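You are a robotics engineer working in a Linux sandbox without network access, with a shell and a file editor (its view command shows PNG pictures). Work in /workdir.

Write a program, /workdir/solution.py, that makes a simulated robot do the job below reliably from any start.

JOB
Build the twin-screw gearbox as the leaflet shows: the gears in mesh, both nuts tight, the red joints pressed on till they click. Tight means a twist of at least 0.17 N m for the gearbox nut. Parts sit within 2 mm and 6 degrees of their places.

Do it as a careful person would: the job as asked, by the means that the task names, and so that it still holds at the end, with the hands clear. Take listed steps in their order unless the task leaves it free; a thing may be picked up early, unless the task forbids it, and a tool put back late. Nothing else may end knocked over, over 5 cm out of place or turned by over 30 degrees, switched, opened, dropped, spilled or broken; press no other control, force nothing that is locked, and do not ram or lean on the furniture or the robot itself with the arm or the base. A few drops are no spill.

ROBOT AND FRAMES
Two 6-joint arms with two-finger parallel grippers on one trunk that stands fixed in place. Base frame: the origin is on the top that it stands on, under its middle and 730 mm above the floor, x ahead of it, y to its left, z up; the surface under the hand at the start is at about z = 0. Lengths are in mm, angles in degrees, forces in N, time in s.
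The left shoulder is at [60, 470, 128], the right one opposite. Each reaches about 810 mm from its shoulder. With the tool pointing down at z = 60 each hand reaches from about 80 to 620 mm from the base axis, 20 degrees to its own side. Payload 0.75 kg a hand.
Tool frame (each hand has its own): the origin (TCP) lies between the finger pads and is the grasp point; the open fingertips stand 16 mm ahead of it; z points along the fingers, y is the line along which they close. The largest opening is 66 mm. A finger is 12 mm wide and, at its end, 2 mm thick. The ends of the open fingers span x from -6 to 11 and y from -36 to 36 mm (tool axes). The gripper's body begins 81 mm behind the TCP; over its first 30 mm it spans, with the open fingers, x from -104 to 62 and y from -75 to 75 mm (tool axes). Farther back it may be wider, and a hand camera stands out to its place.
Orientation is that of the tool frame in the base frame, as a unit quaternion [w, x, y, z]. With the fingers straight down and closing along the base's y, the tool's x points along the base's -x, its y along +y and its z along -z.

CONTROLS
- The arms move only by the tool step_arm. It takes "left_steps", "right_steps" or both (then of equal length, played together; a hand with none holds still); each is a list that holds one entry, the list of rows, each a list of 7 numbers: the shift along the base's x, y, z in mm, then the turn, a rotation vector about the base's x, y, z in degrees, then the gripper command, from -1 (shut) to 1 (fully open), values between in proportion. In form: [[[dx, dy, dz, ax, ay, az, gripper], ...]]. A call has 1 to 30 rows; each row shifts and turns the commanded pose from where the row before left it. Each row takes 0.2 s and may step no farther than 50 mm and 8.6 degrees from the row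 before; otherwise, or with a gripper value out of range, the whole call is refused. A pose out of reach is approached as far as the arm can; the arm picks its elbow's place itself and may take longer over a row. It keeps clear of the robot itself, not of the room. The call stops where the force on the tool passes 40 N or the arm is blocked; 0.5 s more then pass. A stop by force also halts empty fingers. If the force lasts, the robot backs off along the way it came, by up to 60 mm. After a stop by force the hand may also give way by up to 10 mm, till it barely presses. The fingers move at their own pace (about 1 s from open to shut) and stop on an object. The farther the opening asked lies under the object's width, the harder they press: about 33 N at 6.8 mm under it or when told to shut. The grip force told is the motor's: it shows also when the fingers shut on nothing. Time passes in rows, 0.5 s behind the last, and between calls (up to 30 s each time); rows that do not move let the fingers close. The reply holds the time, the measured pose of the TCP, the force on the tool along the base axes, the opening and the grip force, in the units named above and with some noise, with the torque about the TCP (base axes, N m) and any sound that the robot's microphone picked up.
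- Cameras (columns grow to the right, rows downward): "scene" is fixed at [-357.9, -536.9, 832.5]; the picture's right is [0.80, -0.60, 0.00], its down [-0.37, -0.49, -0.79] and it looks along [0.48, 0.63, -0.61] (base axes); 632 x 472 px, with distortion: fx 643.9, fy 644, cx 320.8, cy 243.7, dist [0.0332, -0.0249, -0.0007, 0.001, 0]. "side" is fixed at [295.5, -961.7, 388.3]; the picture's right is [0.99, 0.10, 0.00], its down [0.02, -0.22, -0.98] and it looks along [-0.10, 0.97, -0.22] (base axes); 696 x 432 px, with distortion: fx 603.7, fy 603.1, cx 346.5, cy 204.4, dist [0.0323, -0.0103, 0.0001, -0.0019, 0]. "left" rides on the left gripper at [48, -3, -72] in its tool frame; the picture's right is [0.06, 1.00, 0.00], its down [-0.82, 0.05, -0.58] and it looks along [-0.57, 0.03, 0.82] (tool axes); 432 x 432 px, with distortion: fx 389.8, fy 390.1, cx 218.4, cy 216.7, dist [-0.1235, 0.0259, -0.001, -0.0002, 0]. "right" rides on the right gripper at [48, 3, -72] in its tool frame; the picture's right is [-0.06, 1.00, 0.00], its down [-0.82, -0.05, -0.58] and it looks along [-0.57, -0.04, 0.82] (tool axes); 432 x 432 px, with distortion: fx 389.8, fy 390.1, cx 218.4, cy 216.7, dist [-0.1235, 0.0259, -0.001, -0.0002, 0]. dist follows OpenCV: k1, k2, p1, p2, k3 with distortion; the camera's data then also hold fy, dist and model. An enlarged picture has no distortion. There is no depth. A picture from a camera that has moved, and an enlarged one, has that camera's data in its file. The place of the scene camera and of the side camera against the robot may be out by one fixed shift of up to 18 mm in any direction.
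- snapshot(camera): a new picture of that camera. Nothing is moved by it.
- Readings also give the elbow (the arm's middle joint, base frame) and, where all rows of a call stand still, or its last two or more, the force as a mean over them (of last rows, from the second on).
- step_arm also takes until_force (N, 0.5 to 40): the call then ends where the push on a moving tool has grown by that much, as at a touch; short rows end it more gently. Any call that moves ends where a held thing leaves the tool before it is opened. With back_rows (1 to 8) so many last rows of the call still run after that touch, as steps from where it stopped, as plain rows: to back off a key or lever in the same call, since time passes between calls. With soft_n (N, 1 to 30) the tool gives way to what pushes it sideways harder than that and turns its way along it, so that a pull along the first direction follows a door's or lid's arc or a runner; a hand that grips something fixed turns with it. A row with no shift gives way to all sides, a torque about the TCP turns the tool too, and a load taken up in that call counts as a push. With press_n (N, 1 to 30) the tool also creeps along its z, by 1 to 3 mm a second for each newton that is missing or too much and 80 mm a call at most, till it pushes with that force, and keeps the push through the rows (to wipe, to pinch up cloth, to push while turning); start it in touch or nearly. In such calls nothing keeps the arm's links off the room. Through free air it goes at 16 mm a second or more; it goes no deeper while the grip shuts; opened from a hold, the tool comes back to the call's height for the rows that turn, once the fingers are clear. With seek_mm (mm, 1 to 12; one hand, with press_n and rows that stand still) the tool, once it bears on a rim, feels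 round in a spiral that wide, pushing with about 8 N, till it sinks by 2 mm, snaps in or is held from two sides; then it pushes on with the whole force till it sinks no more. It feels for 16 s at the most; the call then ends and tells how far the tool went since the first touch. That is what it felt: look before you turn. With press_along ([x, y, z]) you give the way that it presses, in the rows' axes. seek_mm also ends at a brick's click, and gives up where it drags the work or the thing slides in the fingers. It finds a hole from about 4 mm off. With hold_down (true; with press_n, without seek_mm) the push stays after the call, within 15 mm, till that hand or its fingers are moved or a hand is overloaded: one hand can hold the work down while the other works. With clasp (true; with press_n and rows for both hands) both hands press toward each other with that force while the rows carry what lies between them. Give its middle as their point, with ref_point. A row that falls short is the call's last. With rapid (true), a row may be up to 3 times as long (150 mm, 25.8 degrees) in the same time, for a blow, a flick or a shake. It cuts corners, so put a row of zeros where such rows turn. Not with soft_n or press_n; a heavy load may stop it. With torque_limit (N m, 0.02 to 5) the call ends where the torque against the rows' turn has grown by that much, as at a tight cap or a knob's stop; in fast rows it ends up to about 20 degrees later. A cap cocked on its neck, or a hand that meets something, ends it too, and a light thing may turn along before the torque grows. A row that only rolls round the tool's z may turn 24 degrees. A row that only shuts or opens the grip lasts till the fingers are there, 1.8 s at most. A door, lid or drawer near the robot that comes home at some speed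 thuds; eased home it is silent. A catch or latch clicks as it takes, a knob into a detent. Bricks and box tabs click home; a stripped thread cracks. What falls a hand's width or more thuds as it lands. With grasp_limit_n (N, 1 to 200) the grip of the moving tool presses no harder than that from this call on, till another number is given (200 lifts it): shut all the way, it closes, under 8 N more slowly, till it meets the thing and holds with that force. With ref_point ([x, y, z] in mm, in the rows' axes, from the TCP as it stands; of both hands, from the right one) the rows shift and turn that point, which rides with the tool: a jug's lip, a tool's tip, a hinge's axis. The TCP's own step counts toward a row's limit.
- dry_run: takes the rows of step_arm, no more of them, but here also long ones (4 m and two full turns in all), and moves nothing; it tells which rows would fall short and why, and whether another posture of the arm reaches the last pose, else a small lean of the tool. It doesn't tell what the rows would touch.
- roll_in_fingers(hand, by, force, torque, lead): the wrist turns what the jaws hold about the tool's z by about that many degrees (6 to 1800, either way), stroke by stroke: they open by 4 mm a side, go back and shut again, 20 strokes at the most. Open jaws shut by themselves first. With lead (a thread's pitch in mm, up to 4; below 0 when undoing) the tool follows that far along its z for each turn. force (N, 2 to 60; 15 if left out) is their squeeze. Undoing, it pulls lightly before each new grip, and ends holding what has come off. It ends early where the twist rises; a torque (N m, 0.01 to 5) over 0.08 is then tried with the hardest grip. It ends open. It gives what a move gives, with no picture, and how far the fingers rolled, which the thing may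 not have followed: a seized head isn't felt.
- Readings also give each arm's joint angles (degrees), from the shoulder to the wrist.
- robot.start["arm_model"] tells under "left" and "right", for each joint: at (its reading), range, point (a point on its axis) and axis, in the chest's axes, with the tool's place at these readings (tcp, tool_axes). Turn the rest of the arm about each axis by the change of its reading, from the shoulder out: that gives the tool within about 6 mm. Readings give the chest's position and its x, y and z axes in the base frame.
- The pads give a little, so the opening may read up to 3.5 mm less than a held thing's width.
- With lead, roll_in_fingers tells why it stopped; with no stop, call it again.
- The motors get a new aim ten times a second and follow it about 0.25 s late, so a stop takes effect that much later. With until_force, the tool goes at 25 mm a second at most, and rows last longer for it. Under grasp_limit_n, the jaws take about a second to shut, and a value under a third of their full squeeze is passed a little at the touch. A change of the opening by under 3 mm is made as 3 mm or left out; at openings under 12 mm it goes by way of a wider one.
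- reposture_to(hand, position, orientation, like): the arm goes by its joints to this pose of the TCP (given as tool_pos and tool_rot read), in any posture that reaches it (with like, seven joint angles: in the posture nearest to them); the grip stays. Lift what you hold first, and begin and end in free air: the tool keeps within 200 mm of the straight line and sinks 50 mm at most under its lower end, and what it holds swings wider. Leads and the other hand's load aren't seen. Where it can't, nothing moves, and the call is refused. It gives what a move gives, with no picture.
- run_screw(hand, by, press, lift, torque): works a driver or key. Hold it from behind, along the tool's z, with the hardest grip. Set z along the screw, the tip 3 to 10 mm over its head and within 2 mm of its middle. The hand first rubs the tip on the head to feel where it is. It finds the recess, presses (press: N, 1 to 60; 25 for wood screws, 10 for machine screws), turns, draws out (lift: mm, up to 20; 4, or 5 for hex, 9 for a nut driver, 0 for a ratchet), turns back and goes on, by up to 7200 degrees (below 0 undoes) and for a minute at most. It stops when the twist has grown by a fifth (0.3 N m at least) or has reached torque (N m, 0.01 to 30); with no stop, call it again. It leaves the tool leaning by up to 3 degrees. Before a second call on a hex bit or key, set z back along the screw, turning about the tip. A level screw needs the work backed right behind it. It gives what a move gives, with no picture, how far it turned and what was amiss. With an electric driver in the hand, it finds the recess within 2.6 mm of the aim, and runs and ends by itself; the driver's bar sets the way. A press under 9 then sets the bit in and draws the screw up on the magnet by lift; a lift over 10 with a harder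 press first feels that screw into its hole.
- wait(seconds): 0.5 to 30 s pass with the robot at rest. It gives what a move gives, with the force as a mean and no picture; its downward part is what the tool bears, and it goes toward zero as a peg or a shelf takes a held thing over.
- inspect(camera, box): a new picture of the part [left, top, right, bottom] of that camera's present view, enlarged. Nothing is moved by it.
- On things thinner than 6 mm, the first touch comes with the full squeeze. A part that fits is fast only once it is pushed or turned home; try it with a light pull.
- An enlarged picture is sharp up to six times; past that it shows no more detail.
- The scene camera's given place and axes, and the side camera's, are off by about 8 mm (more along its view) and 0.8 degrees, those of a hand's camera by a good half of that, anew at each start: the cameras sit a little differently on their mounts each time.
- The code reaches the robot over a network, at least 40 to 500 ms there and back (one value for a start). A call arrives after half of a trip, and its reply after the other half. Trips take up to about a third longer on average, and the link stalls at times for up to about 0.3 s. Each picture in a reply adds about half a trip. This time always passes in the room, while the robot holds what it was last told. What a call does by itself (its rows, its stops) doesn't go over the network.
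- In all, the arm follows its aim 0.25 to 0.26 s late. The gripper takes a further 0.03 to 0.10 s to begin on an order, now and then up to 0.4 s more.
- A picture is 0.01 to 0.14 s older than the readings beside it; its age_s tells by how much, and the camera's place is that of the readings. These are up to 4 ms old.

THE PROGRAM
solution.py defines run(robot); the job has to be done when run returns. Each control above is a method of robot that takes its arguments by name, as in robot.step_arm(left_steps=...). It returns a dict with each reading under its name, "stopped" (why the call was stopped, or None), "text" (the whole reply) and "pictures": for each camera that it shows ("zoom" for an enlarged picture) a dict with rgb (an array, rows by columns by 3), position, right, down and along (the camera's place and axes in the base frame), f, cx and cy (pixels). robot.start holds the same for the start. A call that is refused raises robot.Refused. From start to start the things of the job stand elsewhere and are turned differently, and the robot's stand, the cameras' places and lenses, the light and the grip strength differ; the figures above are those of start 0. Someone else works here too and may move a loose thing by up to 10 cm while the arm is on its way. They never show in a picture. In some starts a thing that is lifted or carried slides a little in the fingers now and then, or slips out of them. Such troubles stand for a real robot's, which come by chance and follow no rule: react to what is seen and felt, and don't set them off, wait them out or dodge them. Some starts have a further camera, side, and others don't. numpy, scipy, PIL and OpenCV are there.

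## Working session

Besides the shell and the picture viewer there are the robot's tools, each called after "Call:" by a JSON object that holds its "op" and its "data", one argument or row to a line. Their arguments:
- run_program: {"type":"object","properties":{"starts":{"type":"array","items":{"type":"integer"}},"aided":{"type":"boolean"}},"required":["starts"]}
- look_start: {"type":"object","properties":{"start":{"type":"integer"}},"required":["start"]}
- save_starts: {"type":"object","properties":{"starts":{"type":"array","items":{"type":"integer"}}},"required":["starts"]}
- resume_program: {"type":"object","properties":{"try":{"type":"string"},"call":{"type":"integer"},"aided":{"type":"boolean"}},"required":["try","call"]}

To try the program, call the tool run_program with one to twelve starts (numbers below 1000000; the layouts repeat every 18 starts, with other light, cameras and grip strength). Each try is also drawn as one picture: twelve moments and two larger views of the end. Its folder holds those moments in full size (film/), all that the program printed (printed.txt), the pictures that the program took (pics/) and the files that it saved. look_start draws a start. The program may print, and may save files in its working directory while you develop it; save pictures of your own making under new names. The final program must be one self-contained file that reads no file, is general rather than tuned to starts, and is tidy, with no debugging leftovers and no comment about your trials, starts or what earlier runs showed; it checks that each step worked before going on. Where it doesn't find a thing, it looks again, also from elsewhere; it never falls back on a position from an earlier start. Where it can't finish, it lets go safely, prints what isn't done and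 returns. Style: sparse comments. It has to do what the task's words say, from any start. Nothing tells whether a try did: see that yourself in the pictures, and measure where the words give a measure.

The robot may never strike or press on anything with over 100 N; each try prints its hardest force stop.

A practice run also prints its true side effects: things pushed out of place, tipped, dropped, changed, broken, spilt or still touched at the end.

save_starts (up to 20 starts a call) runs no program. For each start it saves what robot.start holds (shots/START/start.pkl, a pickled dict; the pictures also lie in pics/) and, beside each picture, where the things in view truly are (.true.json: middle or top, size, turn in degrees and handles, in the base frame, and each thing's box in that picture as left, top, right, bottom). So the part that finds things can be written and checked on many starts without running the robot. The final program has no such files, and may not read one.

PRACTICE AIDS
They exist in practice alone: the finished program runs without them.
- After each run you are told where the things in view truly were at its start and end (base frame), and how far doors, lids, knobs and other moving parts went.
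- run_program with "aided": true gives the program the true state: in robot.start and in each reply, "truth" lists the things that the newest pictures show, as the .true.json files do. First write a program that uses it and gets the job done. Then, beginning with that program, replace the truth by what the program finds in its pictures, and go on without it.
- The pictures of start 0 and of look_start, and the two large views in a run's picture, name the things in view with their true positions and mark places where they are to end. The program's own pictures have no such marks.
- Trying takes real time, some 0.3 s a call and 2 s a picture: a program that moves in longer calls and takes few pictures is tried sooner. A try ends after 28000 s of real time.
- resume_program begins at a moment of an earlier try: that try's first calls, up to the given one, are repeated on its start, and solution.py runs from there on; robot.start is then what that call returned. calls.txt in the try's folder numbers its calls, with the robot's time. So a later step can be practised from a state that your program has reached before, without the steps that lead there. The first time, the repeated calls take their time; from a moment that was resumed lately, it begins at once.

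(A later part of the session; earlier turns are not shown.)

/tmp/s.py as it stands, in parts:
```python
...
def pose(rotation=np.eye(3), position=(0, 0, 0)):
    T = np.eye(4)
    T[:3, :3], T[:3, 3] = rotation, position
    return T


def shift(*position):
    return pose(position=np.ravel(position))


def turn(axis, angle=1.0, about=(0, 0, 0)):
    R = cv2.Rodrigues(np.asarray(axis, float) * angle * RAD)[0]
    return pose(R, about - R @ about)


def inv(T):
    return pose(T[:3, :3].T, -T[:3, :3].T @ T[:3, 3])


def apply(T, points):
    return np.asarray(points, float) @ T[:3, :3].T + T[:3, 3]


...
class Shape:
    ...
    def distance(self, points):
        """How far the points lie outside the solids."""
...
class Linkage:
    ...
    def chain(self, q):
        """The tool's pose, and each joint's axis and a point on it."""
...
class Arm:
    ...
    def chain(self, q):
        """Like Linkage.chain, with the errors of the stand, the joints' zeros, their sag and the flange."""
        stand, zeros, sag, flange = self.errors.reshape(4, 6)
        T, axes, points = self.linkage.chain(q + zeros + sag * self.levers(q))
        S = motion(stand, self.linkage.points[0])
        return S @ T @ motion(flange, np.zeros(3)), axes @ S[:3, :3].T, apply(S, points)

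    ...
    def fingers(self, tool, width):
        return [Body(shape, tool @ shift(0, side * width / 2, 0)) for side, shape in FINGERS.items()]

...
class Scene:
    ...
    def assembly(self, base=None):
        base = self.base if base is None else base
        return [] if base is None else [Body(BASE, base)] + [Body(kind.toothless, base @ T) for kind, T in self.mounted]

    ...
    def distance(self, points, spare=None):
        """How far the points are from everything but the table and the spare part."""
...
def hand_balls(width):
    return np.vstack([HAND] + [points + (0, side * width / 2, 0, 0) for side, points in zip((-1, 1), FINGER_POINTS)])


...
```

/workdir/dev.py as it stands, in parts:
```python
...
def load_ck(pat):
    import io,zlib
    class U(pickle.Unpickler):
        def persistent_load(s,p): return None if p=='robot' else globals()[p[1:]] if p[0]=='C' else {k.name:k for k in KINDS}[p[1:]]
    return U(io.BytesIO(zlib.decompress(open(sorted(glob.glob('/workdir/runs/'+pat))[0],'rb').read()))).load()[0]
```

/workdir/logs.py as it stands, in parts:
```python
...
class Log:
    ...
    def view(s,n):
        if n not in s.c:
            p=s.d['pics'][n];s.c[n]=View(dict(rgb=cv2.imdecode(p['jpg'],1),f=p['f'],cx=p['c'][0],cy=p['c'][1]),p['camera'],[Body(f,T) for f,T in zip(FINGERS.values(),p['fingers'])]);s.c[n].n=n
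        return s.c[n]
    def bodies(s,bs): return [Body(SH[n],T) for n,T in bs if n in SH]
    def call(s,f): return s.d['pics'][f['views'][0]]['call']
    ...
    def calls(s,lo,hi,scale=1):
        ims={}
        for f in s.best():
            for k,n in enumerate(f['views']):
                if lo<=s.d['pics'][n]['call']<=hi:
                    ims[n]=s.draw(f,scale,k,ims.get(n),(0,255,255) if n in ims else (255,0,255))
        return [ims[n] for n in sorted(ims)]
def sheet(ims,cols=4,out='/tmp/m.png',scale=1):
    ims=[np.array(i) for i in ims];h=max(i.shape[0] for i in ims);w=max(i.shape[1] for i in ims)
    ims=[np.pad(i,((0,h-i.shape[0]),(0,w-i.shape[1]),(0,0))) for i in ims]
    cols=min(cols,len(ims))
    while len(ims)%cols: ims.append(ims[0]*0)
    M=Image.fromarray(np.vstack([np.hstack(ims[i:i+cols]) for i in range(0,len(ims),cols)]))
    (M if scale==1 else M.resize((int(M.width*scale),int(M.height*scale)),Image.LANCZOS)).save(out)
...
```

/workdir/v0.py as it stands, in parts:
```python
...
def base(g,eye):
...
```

```bash
cd /workdir; for x in "1 200 228" "13 178 202" "3 165 200" "5 160 215"; do set -- $x; echo == $1; awk -F'[][]' -v a=$2 -v b=$3 '$2>=a && $2<=b' runs/023_start$1/say.txt | grep -v "base\|  ! " | cut -c1-140; done
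```

```text
== 1
[200]   gate 17 [-0.03 -0.1  13.09 -0.2  -0.29  0.4 ] [ 1.  -1.6  2.9]
[201]   gate 10.5 [ 0.06  0.06  7.19 -0.19 -0.29  0.52] [ 0.4 -0.8  3.3]
[202]   seat [ 0.19 -0.06  4.54 -0.53 -0.39  0.56] [-2.5  3.1 11.4] 22.0
[203]   seat [ 0.14 -0.    4.27 -0.74 -0.53  0.39] [ 0.2  1.1 13.3] 22.0
[204]   hold [ 0.07 -0.07 -0.17  0.47 -0.19  0.31]
[204]   teeth large gear 0.42 [  0.46   0.63  -0.31  -0.02   0.   -11.14]
[204]   teeth large gear 0.0 [ 0.02  0.16  0.1   0.   -0.    0.67]
[204]   seen [ 0.34  0.04  4.54 -0.82 -1.11  2.76]
[207]   hold [-0.03  0.    0.06 -0.14  0.02 -0.18]
[207]   teeth large gear 0.65 [ 0.04 -0.03 -0.02  0.   -0.    0.63]
[207]   teeth large gear 0.0 [ 0.05  0.22  0.13  0.   -0.    0.9 ]
[211]   line [ 0.02  0.39  2.59  0.    0.22 -0.26]
[212]   gate 17 [ 0.94 -1.05 15.43 -0.35 -0.23  0.23] [0.8 0.9 6.2]
[213]   seek [ 0.39  0.2   4.55 -0.59 -0.65  0.59] [-2.9  3.  -0.8] stopped in row 2 (left hand): it sank and bears again, or is held from t
[214]   seat [-0.   -0.38  5.74 -0.49 -0.51 -0.21] [-4.3  7.3  1.8] 22.0
[215]   seat [ 0.09 -0.4   5.26 -0.55 -0.41 -0.21] [-6.2  7.2  6.6] 22.0
[216]   hold [-0.19  0.01  0.35  0.06  0.07  0.19]
[216]   teeth large gear 0.45 [ 0.1   0.08 -0.25  0.   -0.    0.94]
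[216]   teeth large gear 0.0 [ 0.04  0.02  0.02  0.   -0.    1.22]
[216]   seen [ 0.32 -0.25  4.82 -0.71 -0.51  1.27]
[219]   hold [ 0.05 -0.02 -0.03 -0.01  0.24  0.  ]
[219]   teeth large gear 0.67 [ 0.03 -0.03 -0.08  0.   -0.    0.04]
[219]   teeth large gear 0.0 [ 0.06  0.27  0.15  0.   -0.    0.98]
[220]   line [ 0.22 -0.28  1.91 -0.07  0.13 -0.07]
[221]   gate 17 [ 1.12 -0.4  14.39  0.07 -0.03  0.37] [-1.3  1.6  8.3]
[222]   gate 10.5 [-0.37 -0.17 13.93 -0.18 -0.05  0.39] [-3.1  7.2 16.5]
[223]   seek [-0.78  0.78  4.75 -0.31 -0.02  0.54] [-2.5  4.   0. ] stopped in row 2 (left hand): it sank and bears again, or is held from t
[224]   seat [ 0.14 -0.2   4.75 -0.37 -0.2   0.3 ] [-0.1  1.8  9.2] 22.0
[225]   seat [ 0.04 -0.3   4.75 -0.37 -0.2   0.3 ] [-2.1  5.6  8.5] 22.0
[226]   hold [-0.    0.07  0.01 -0.24  0.17  0.05]
[226]   teeth large gear 0.46 [-0.01  0.05 -0.24 -0.    0.   -0.05]
[226]   teeth large gear 0.0 [ 0.02 -0.05 -0.03  0.   -0.    1.37]
[226]   seen [ 0.34 -0.3   4.72 -0.53  0.06  0.2 ]
[227] FAILED the small gear does not go in
== 13
[183]   line [1.11 2.16 2.28 0.03 0.11 0.05]
[184]   gate 17 [ 0.22 -1.12 14.93 -0.25 -0.21  0.35] [1.  0.7 7. ]
[185]   seek [ 0.27 -0.59  6.96  0.11 -0.85  0.62] [-3.1  3.3 -1.2] stopped in row 2 (left hand): it sank and bears again, or is held from t
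[186]   seat [ 0.06  0.04  5.96 -0.51 -0.47  0.19] [-3.5  5.2  4.7] 22.1
[187]   seat [ 0.04 -0.02  5.8  -0.72 -0.2   0.17] [-6.4  6.3  4.9] 22.1
[188]   hold [ 1.03 -0.08 -0.64  0.28  7.03 -0.51]
[188] FAILED the small gear slid in the fingers
[190]  insert 5.38 [ 45.04  14.47  91.31  13.93  68.55 -65.07]
[193]   hold [ 1.07  0.02  2.97 -0.06  0.1   0.51]
[193]   teeth large gear 0.52 [ 0.23 -0.02 -0.    0.    0.   -0.12]
[193]   teeth large gear 0.65 [-0.02 -0.01 -0.01  0.    0.   -0.03]
[193]   teeth small gear 0.32 [-0.12  0.11 -0.08  0.01  0.01 -2.15]
[195]   hold [-0.1   0.02  0.17 -0.   -0.07 -0.05]
[195]   teeth large gear 0.0 [ 0.1  -0.02  0.02 -0.   -0.    0.01]
[195]   teeth large gear 0.58 [-0.01 -0.01 -0.01 -0.   -0.    0.03]
[195]   teeth small gear 0.0 [ 0.01  0.03 -0.03  0.    0.   -0.81]
[198]   line [-0.3  -0.23  2.77 -0.16 -0.02  0.23]
[199]   gate 17 [ 0.68 -0.22 14.52  0.08 -0.15  0.1 ] [-1.5  2.2  6.3]
[200]   seek [ 0.13 -0.25 -0.31  0.48  0.29  0.19] [-1.6  2.9  0. ] stopped in row 2 (left hand): it sank and bears again, or is held from t
[201]   hold [ 0.02 -0.03 -0.02  0.04  0.11  0.07]
[201]   teeth large gear 0.0 [ 0.14  0.01 -0.05 -0.   -0.    0.25]
[201]   teeth large gear 0.55 [-0.02 -0.05 -0.03  0.    0.   -0.16]
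[201]   teeth small gear 0.5 [ 0.04  0.   -0.03 -0.   -0.    0.04]
[201]   seen [ 0.01 -0.47 -0.44  0.6   0.25 -0.11]
== 3
[166]   hold [-0.08 -0.08  0.08  0.39  0.14  0.14]
[166]   teeth large gear 0.76 [-0.05  0.03  0.02 -0.    0.    0.34]
[166]   teeth large gear 0.68 [ 0.34 -0.29 -0.06 -0.    0.    0.08]
[168]   hold [ 0.05 -0.   -0.08  0.05  0.07  0.02]
[168]   teeth large gear 0.6 [-0.03  0.03  0.02 -0.    0.    0.16]
[168]   teeth large gear 0.0 [ 0.01 -0.05 -0.04 -0.    0.    0.56]
[170]   line [ 0.15  0.5   1.77  0.07  0.2  -0.16]
[171]   gate 17 [ 1.12 -0.27 14.81 -0.26  0.06  0.02] [-1.9 -0.7  7.7]
[172]   seek [ 0.19 -0.07 -0.24 -0.49  0.15 -0.01] [-1.1  2.2  0.4] stopped in row 2 (left hand): it sank and bears again, or is held from t
[173]   hold [-0.17  0.05  0.16 -0.18 -0.21  0.18]
[173]   teeth large gear 0.66 [-0.01  0.    0.    0.   -0.   -0.03]
[173]   teeth large gear 0.0 [ 0.04 -0.11 -0.1  -0.    0.    0.46]
[173]   seen [ 0.26 -0.18 -0.46 -0.26  0.23 -0.29]
[177]   measured 0 0.59 [ 0.24 -0.39  0.06  0.31  0.08 -0.01]
[177]   measured 4 0.59 [ 0.23 -0.46  0.25  0.34  0.08 -0.  ]
[177]   measured 17 0.23 [ 0.45 -1.08  6.75  0.15 -3.31  9.24]
[177]   measured 10.5 0.6 [ 0.25 -0.58  0.52  0.28 -0.12 -0.04]
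[180] small gear [ 87.9  158.95   0.  ] [-0.01 -0.    1.  ] left direct 0.03 0.0 lean 0.0 [ 85.44   3.43 124.33  -1.23  53.4  -78.06]
[183]  pick 0.65 [-0.32 -0.64  0.54 -0.05  0.5   0.04]
[185]  at [0.63 0.07 0.25 0.06 0.06 0.11]
[188]  hold [-1.75  0.14 -0.37 -0.31  0.5  -0.26] 22.1
[188]  insert 0.12 [ 65.74  17.81  84.64  -0.68  78.27 -12.81]
[191]   hold [ 0.15 -0.21  4.41  1.1   0.34 -0.01]
[191] FAILED the small gear slid in the fingers
[193]  insert 3.22 [ 66.08  17.08  84.87  -1.25  78.05 -38.07]
[196]   hold [-0.25 -0.06  0.43  0.29 -0.19  0.24]
[196]   teeth large gear 0.62 [-0.53  0.14 -0.07 -0.    0.   -0.66]
[196]   teeth large gear 0.69 [ 0.06 -0.04  0.05  0.   -0.    0.29]
[196]   teeth small gear 0.0 [0. 0. 0. 0. 0. 0.]
[198]   hold [-0.01 -0.   -0.04  0.1  -0.13 -0.01]
[198]   teeth large gear 0.0 [-0.02  0.06 -0.04  0.   -0.    0.65]
[198]   teeth large gear 0.72 [ 0.02  0.04  0.2   0.   -0.    0.06]
[198]   teeth small gear 0.56 [ 0.05 -0.08  0.02 -0.    0.   -0.19]
[199]   line [-0.32  0.05  2.19 -0.16 -0.09  0.39]
[200]   gate 17 [-0.47 -0.17 12.99 -0.15 -0.1  -0.32] [-0.1  1.8  1. ]
== 5
[160]  hold [-0.21  0.04  0.23  0.42 -0.76  0.04] 22.1
[160]  insert 1.32 [ 53.91  29.94  64.79   4.69  86.13 133.19]
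[163]   hold [-0.07  0.02  0.31  0.03  1.51  0.06]
[163]   teeth large gear 0.58 [ 0.11 -0.19  0.16  0.   -0.    0.16]
[163]   teeth large gear 0.57 [ 0.36  0.08  0.12  0.   -0.    0.03]
[165]   hold [ 0.03 -0.03 -0.13  0.26 -0.41  0.17]
[165]   teeth large gear 0.5 [ 0.02 -0.11  0.24 -0.    0.   -0.44]
[165]   teeth large gear 0.0 [ 0.1   0.17  0.14  0.   -0.    0.72]
[167]   line [ 0.17 -0.15  2.79  0.19 -0.03  0.14]
[168]   gate 17 [ 0.61  0.27 14.31 -0.36 -0.11 -0.03] [ 7.  -8.5  1.4]
[169]   gate 10.5 [ 0.04 -0.57 13.64 -0.84 -0.27 -0.14] [ 1.4 -0.1 13.3]
[170]   seek [-1.02  0.09  4.14 -0.85 -0.26 -0.08] [-2.1  3.6 -1.9] stopped in row 2 (left hand): it sank and bears again, or is held from t
[171]   seat [-0.02 -0.02  4.52 -0.61 -0.18 -0.06] [-5.9  9.  -3.2] 22.1
[172]   seat [ 0.04 -0.04  4.45 -0.62 -0.34 -0.07] [-0.2  0.6  1.9] 22.1
[173]   hold [-1.02  0.06 -0.59 -0.7  -4.54 -0.52]
[173]   teeth large gear 0.45 [ 0.01 -0.08  0.18 -0.    0.   -0.15]
[173]   teeth large gear 0.0 [ 0.11  0.14  0.12  0.   -0.    0.74]
[173]   seen [-0.13  1.01  5.33  3.76  0.48  0.12]
[176]   hold [-0.03  0.05 -0.12 -0.27 -1.05 -0.1 ]
[176]   teeth large gear 0.68 [ 0.1  -0.16 -0.16  0.   -0.    0.63]
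[176]   teeth large gear 0.52 [ 0.28 -0.09 -0.07  0.   -0.    0.15]
[177]   line [-0.13  0.59  1.72  0.14  0.09 -0.17]
[178]   gate 17 [ 0.52  0.02 14.47 -0.27 -0.14 -0.06] [ 2.8 -3.   3.1]
[179]   gate 10.5 [-0.3   0.06 13.79 -0.68 -0.22 -0.01] [ 1.5 -0.6 14.4]
[180]   seek [-0.69  0.54 -1.06 -0.53 -0.03 -0.15] [-2.   1.1 -0.5] stopped in row 2 (left hand): it sank and bears again, or is held from t
[181]   hold [-0.28  0.04  0.14 -0.15 -0.65  0.17]
[181]   teeth large gear 0.52 [ 0.   -0.04  0.14 -0.    0.   -0.82]
[181]   teeth large gear 0.0 [ 0.11  0.02  0.03  0.   -0.    0.7 ]
[181]   seen [-0.05  0.53 -0.74 -0.1  -0.09 -1.55]
[185]   measured 0 0.55 [-0.01 -0.17  0.53 -0.08 -0.19 -1.22]
[185]   measured 4 0.55 [-0.01 -0.27  0.74 -0.17 -0.2  -1.24]
[185]   measured 17 0.25 [ 0.13 -0.52  6.42  6.79  0.05 -1.9 ]
[185]   measured 10.5 0.55 [ 0.04 -0.42  0.98 -0.54 -0.46 -1.29]
[188] small gear [264.86  22.95   0.  ] [-0.01 -0.    1.  ] left direct 0.03 0.0 lean 0.0 [ 65.71  32.86  77.6    3.26  70.88 -46.4 ]
[190]  pick 0.57 [-0.08 -1.01  0.57 -0.35 -0.18  0.07]
[192]  at [-0.08 -0.86  0.49  0.04  0.   -0.19]
[195]  hold [ 0.79  0.07  1.3   0.26  0.8  -0.01] 22.1
[195]  insert 0.17 [ 53.48  27.08  69.3    3.46  84.27 -21.48]
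[198]   hold [ 0.02  0.06  0.06 -0.52  0.49 -0.34]
[198]   teeth large gear 0.57 [ 0.04 -0.29  0.29  0.   -0.    0.54]
[198]   teeth large gear 0.58 [ 0.11 -0.06 -0.06  0.   -0.    0.18]
[198]   teeth small gear 0.0 [ 0.06 -0.06  0.03 -0.    0.   -1.02]
[200]   hold [-0.14  0.03  0.18  0.12 -0.19 -0.03]
[200]   teeth large gear 0.0 [ 0.03 -0.34  0.33 -0.    0.   -0.21]
[200]   teeth large gear 0.59 [ 0.05 -0.02  0.02  0.   -0.    0.11]
[200]   teeth small gear 0.0 [-0.02 -0.16  0.11  0.   -0.    0.86]
[201]   line [ 0.29  0.05  2.69 -0.27 -0.09  0.1 ]
[202]   gate 17 [-0.15 -0.24 10.36  0.4   0.4   0.06] [-0.2  0.2  2.3]
[203]   gate 10.5 [ 0.24 -0.21  5.41  0.27  0.07 -0.17] [ 3.9 -6.3  1.1]
[204]   seat [ 0.06 -0.09  2.63  0.12 -0.1  -0.04] [ 1.8 -2.8  2.6] 22.1
[205]   seat [-0.22 -0.01 -1.01  0.34  0.17 -0.22] [ 1.2  0.5 12.7] 22.1
[207] FAILED the small gear does not show in the fingers
[209]  insert 3.27 [ 53.18  26.66  69.94   2.91  85.06 132.18]
[213]   hold [ 0.04 -0.06 -0.08  0.17 -0.    0.23]
[213]   teeth large gear 0.78 [ 0.26 -0.45  0.    0.    0.    0.22]
[213]   teeth large gear 0.59 [ 0.13  0.08  0.04 -0.   -0.   -1.48]
[213]   teeth small gear 0.54 [ 0.03 -0.11  0.14  0.    0.    0.23]
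[215]   hold [ 0.09  0.03 -0.11 -0.2  -0.07 -0.04]
[215]   teeth large gear 0.0 [0. 0. 0. 0. 0. 0.]
[215]   teeth large gear 0.65 [ 0.03 -0.    0.08  0.   -0.    0.06]
[215]   teeth small gear 0.58 [ 0.01 -0.07  0.04  0.   -0.    0.08]
```

```bash
cd /workdir; python3 - <<'E'
from logs import *
ims=[]
for run,c,w in [('023_start1',204,22),('023_start1',226,22),('023_start13',188,22),('023_start5',173,22),('023_start5',207,22),('023_start5',181,22)]:
    L=Log(run);ims+=L.calls(c,c)
    f=max([f for f in L.fits if L.call(f)==c and 'fit_hold' in f['who']],key=lambda f:f['score']);v=L.view(f['views'][0])
    oth=L.bodies(f['others']);base=oth[0].pose
    T=v.fingers[0].pose@shift(0,w/2,0);hb=hand_balls(w);P=apply(T,hb[:,:3]);d=np.min([s.distance(apply(inv(t),P)) for s,t in oth],0)-hb[:,3];k=d.argmin()
    print(run,c,'gap %.1f'%d[k],hb[k],apply(inv(base),P[k]),'tool in base',(inv(base)@T)[:3].round(2).tolist(),'part',(inv(base)@f['bodies'][0][1])[:3,3])
sheet(ims,3)
L=Log('023_start2');B=load_ck('023_start2/ck_00.0*')
for m in L.moves:
    if 66<=m['call']<=71:
        a=B.left;T=a.chain(m['q'])[0];hb=hand_balls(32);P=apply(T,hb[:,:3]);d=np.min([s.distance(apply(inv(t),P)) for s,t in B.scene.assembly()],0)-hb[:,3];k=d.argmin()
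        print(m['call'],T[:3,3],m['force'],'gap %.1f'%d[k],hb[k],apply(inv(B.scene.base),P[k]),(inv(B.scene.base)@T)[:3,:3].round(2).tolist())
E
```

```text
023_start1 204 gap 0.1 [  9.05 -12.5   16.     0.  ] [  8.45 -22.92  90.29] tool in base [[-0.41, -0.91, -0.06, 1.76], [-0.89, 0.41, -0.18, -6.79], [0.19, -0.02, -0.98, 104.04]] part [  0.32 -10.97  86.76]
023_start1 226 gap -1.2 [  9.05 -12.5   16.     0.  ] [  7.08 -23.73  90.5 ] tool in base [[-0.49, -0.87, -0.09, 2.01], [-0.85, 0.49, -0.16, -7.22], [0.18, -0.01, -0.98, 104.49]] part [ -0.06 -10.81  86.61]
023_start13 188 gap 4.1 [ -1.05 -11.    16.     0.  ] [-8.83  1.1  92.34] tool in base [[-0.29, 0.96, 0.05, 0.52], [0.94, 0.29, -0.18, 8.26], [-0.19, -0.0, -0.98, 107.81]] part [-0.45 11.43 88.33]
023_start5 173 gap 7.1 [ 9.87 11.31 12.    0.14] [-10.9  -16.72  94.64] tool in base [[0.01, -1.0, -0.01, 0.39], [-1.0, -0.01, -0.01, -6.64], [0.01, 0.01, -1.0, 106.48]] part [ 0.02 -9.36 87.01]
023_start5 207 gap 4.0 [ -3.93 -11.7    7.     0.32] [-9.43 -0.29 95.6 ] tool in base [[-0.21, 0.98, -0.0, 1.21], [0.98, 0.21, -0.02, 6.07], [-0.01, -0.0, -1.0, 102.5]] part [ 0.56 10.23 81.25]
023_start5 181 gap 6.2 [ 4. 11. 16.  0.] [-10.78 -11.6   84.56] tool in base [[-0.01, -1.0, 0.01, 0.17], [-0.99, 0.01, -0.1, -6.08], [0.1, -0.01, -0.99, 100.13]] part [  0.02 -10.48  81.14]
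66 [251.44 -28.92  31.92] [-2.2  7.   3.4] gap 2.8 [ 19.66 -39.34 -36.     1.87] [ -20.97 -102.63   68.35] [[0.51, 0.86, -0.0], [0.86, -0.51, 0.01], [0.01, -0.01, -1.0]]
67 [252.23 -33.22  27.74] [ 0.  -3.   4.4] gap 4.9 [ 23.33 -46.9  -54.     2.52] [-24.64 -98.96  81.41] [[0.51, 0.86, -0.0], [0.86, -0.51, -0.01], [-0.01, 0.0, -1.0]]
68 [251.67 -33.35  24.89] [  5.8 -19.9   0.9] gap 1.6 [ 23.33 -46.9  -54.     2.52] [-25.79 -98.96  78.14] [[0.5, 0.86, 0.0], [0.86, -0.5, -0.02], [-0.01, 0.01, -1.0]]
69 [251.05 -32.75  24.97] [  4.9 -20.2  -7.4] gap 1.8 [ 23.33 -46.9  -54.     2.52] [-26.44 -98.51  78.33] [[0.5, 0.86, 0.0], [0.86, -0.5, -0.01], [-0.01, 0.01, -1.0]]
70 [250.52 -32.35  25.83] [  2.3 -14.7 -13.1] gap 2.9 [ 23.33 -46.9  -54.     2.52] [-26.97 -98.36  79.41] [[0.51, 0.86, 0.0], [0.86, -0.51, -0.01], [-0.01, 0.01, -1.0]]
71 [250.3  -32.15  25.82] [  5.8 -27.8  -9. ] gap 2.9 [ 23.33 -46.9  -54.     2.52] [-27.19 -98.17  79.39] [[0.51, 0.86, 0.0], [0.86, -0.51, -0.01], [-0.0, 0.01, -1.0]]
```

View /tmp/m.png

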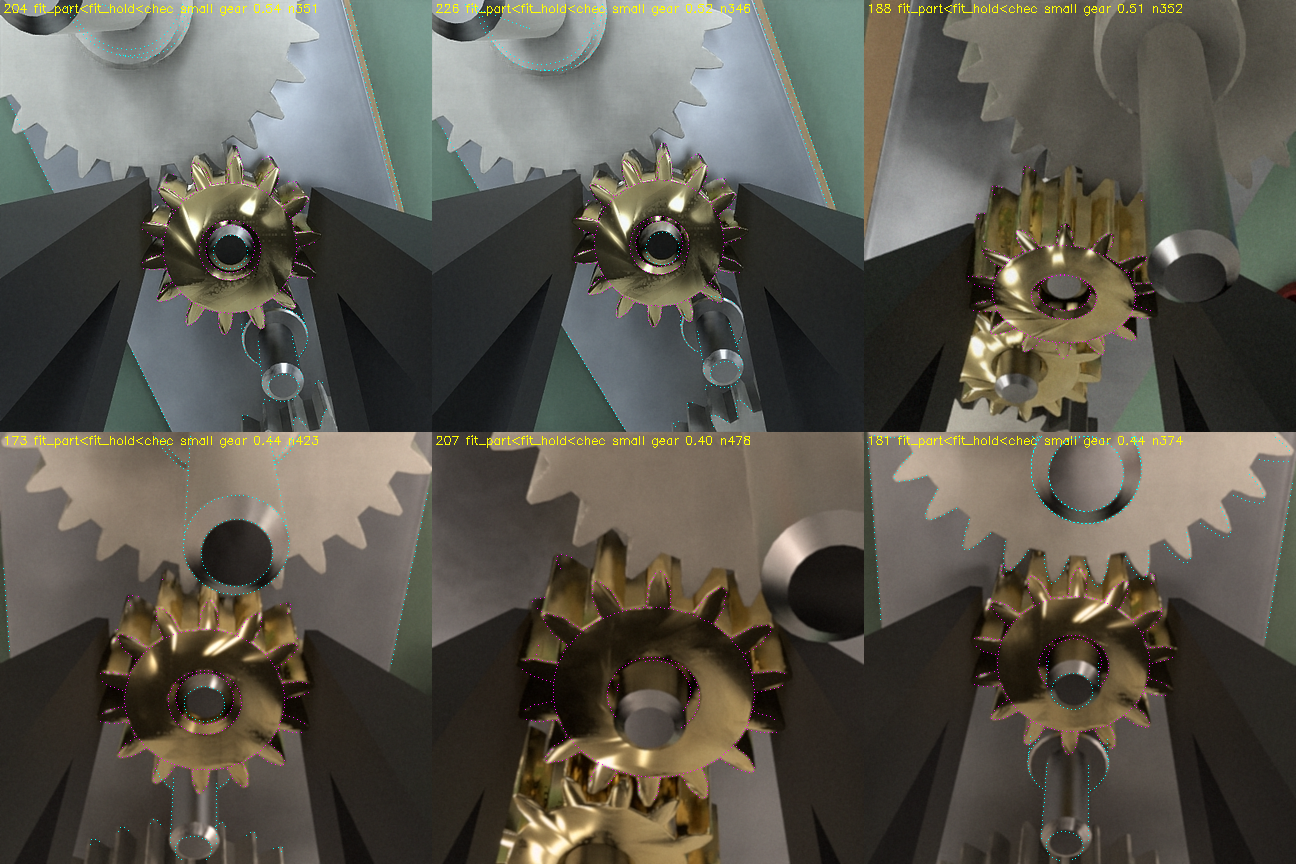

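```bash
cd /workdir; python3 - <<'E'
from logs import *
for run in sorted(glob.glob('runs/02[23]*')):
    run=run[5:]
    try: B=load_ck(run+'/ck_00.0*');L=Log(run)
    except Exception as e: print(run,e);continue
    best=(0,)
    for m in L.moves:
        if m['arm']=='left':
            for q in m['commands']:
                T,ax,P=B.left.chain(q);c=apply(turn(ax[1],-11.3,P[1]),P[2]);best=max(best,(c[1],c[0],c[2],q[0],q[1],m['call'],bool(m['stopped']),m['who']))
    print(run,B.scene.walls[1],'base',B.scene.base[:2,3],'corner',np.round(best[:5]),best[5:])
E
cat t_plan.py
```

```text
022_start0 [640. 610.] base [299.23 100.55] corner [632. 101. 383. 103. -33.] (133, False, 'follow<travel<go')
022_start1 [640. 610.] base [288.94 105.  ] corner [556. -10. 415.  50. -21.] (299, False, 'follow<travel<go')
022_start10 [640. 565.] base [338.5   58.78] corner [568.  23. 416.  71. -20.] (44, False, 'follow<travel<go')
022_start16 [640. 760.] base [340.38 257.5 ] corner [625.  87. 391. 100. -31.] (38, False, 'follow<travel<go')
023_start1 [640. 610.] base [288.61 104.86] corner [564.  -8. 413.  54. -22.] (351, False, 'follow<travel<go')
023_start11 [640. 560.] base [338.24  58.48] corner [548.  49. 423.  83. -15.] (278, False, 'follow<travel<go')
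023_start12 [640. 575.] base [353.9  68.8] corner [572.  20. 413.  69. -21.] (46, False, 'follow<travel<go')
023_start13 [640. 610.] base [342.99 103.9 ] corner [550. -16. 413.  46. -21.] (206, False, 'follow<travel<go')
023_start2 [640. 620.] base [246.99 110.24] corner [621.  94. 392. 103. -30.] (46, False, 'follow<travel<go')
023_start3 [640. 560.] base [239.3   57.01] corner [547.  56. 425.  87. -14.] (803, False, 'follow<travel<go')
023_start4 [640. 560.] base [329.09  53.29] corner [541. -17. 416.  42. -20.] (49, False, 'follow<travel<go')
023_start5 [640. 575.] base [350.74  68.89] corner [573.  14. 410.  66. -22.] (130, False, 'follow<travel<go')
023_start6 [640. 560.] base [339.06  56.55] corner [569.  52. 418.  85. -19.] (567, False, 'follow<travel<go')
023_start7 [640. 560.] base [340.65  55.84] corner [559.  30. 420.  72. -18.] (44, False, 'follow<travel<go')
023_start8 [640. 625.] base [243.6 116.4] corner [604.  84. 400. 100. -26.] (58, False, 'follow<travel<go')
023_start9 [640. 560.] base [335.55  56.41] corner [606. -21. 390.  60. -31.] (159, True, 'follow<move_to<recover')
from dev import *
import time
import dev
def say(*a): OUT.append(a)
dev.say=say
KN={'bronze bush':BUSH,'large gear':LARGE_GEAR,'small gear':SMALL_GEAR,'spacer sleeve':SLEEVE,'bearing bar':BAR,'gearbox nut':NUT,'drive joint':JOINT}
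def truth(s):
    th={}
    for f in glob.glob(f'shots/{s}/pics/*.true.json'):
        for t in json.load(open(f))['things']: th[(t['name'],tuple(t['centre']))]=t
    return list(th.values())
def world(s):
    class R: pass
    r=R();r.start=pickle.load(open(f'shots/{s}/start.pkl','rb'));B=Builder(r);th=truth(s);sc=B.scene
    sc.base=shift(*BASES[s],0);sc.bare[:]=((GRID>(-100,-600))&(GRID<(620,640))).all(2)
    if s==16: sc.walls[1,1]=700
    for t in th:
        if t['name'] in KN:
            k=KN[t['name']];p=Part(k,np.array([*t['centre'][:2],0]),1);p.pose=shift(*t['centre'][:2],0)@turn(Z,t['yaw'])@k.rests[1 if k is LARGE_GEAR and t['tilt']>20 else 0];sc.parts.append(p)
            sc.bare&=~footprint(apply(p.pose,k.corners),8)
    sc.bare&=~footprint(apply(sc.base,box_corners((-40,-108,0),(40,108,0))),10)
    return B
if __name__=='__main__':
  BASES=pickle.load(open('bases.pkl','rb'))
  for s in map(int,sys.argv[1:]):
    B=world(s);line=[];t0=time.time()
    for step in leaflet():
        OUT=[]
        try:
            st=B.ways_in(step);taker=st[0].arm;near=taker.shoulder*(1,.55,0)+200*X
            part=min([p for p in B.scene.parts if p.kind is step.kind],key=lambda p:norm(p.place-near));txt=''
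            for moves in range(4):
                g,d=B.plan(part,st,6+10*moves+6*(step.kind is JOINT));txt+='%s%+.0f(%.0f)'%(g.arm.name[0].upper(),OUT[-1][-2],OUT[-1][5])
                if d: break
                part.pose=B.best_rest(g.arm,taker,part,g.hold).tag;B.scene.gaps={};txt+='>'
        except Failed as e: txt='FAIL '+str(e)
        except ValueError: line.append('none');continue
        B.scene.take_away(part);B.scene.mounted.append((step.kind,step.seat));line.append(step.kind.name[:2]+':'+txt.replace('L+0','').replace('L-0',''))
    print(s,BASES[s],'%.0fs'%(time.time()-t0),' '.join(line),flush=True)
```

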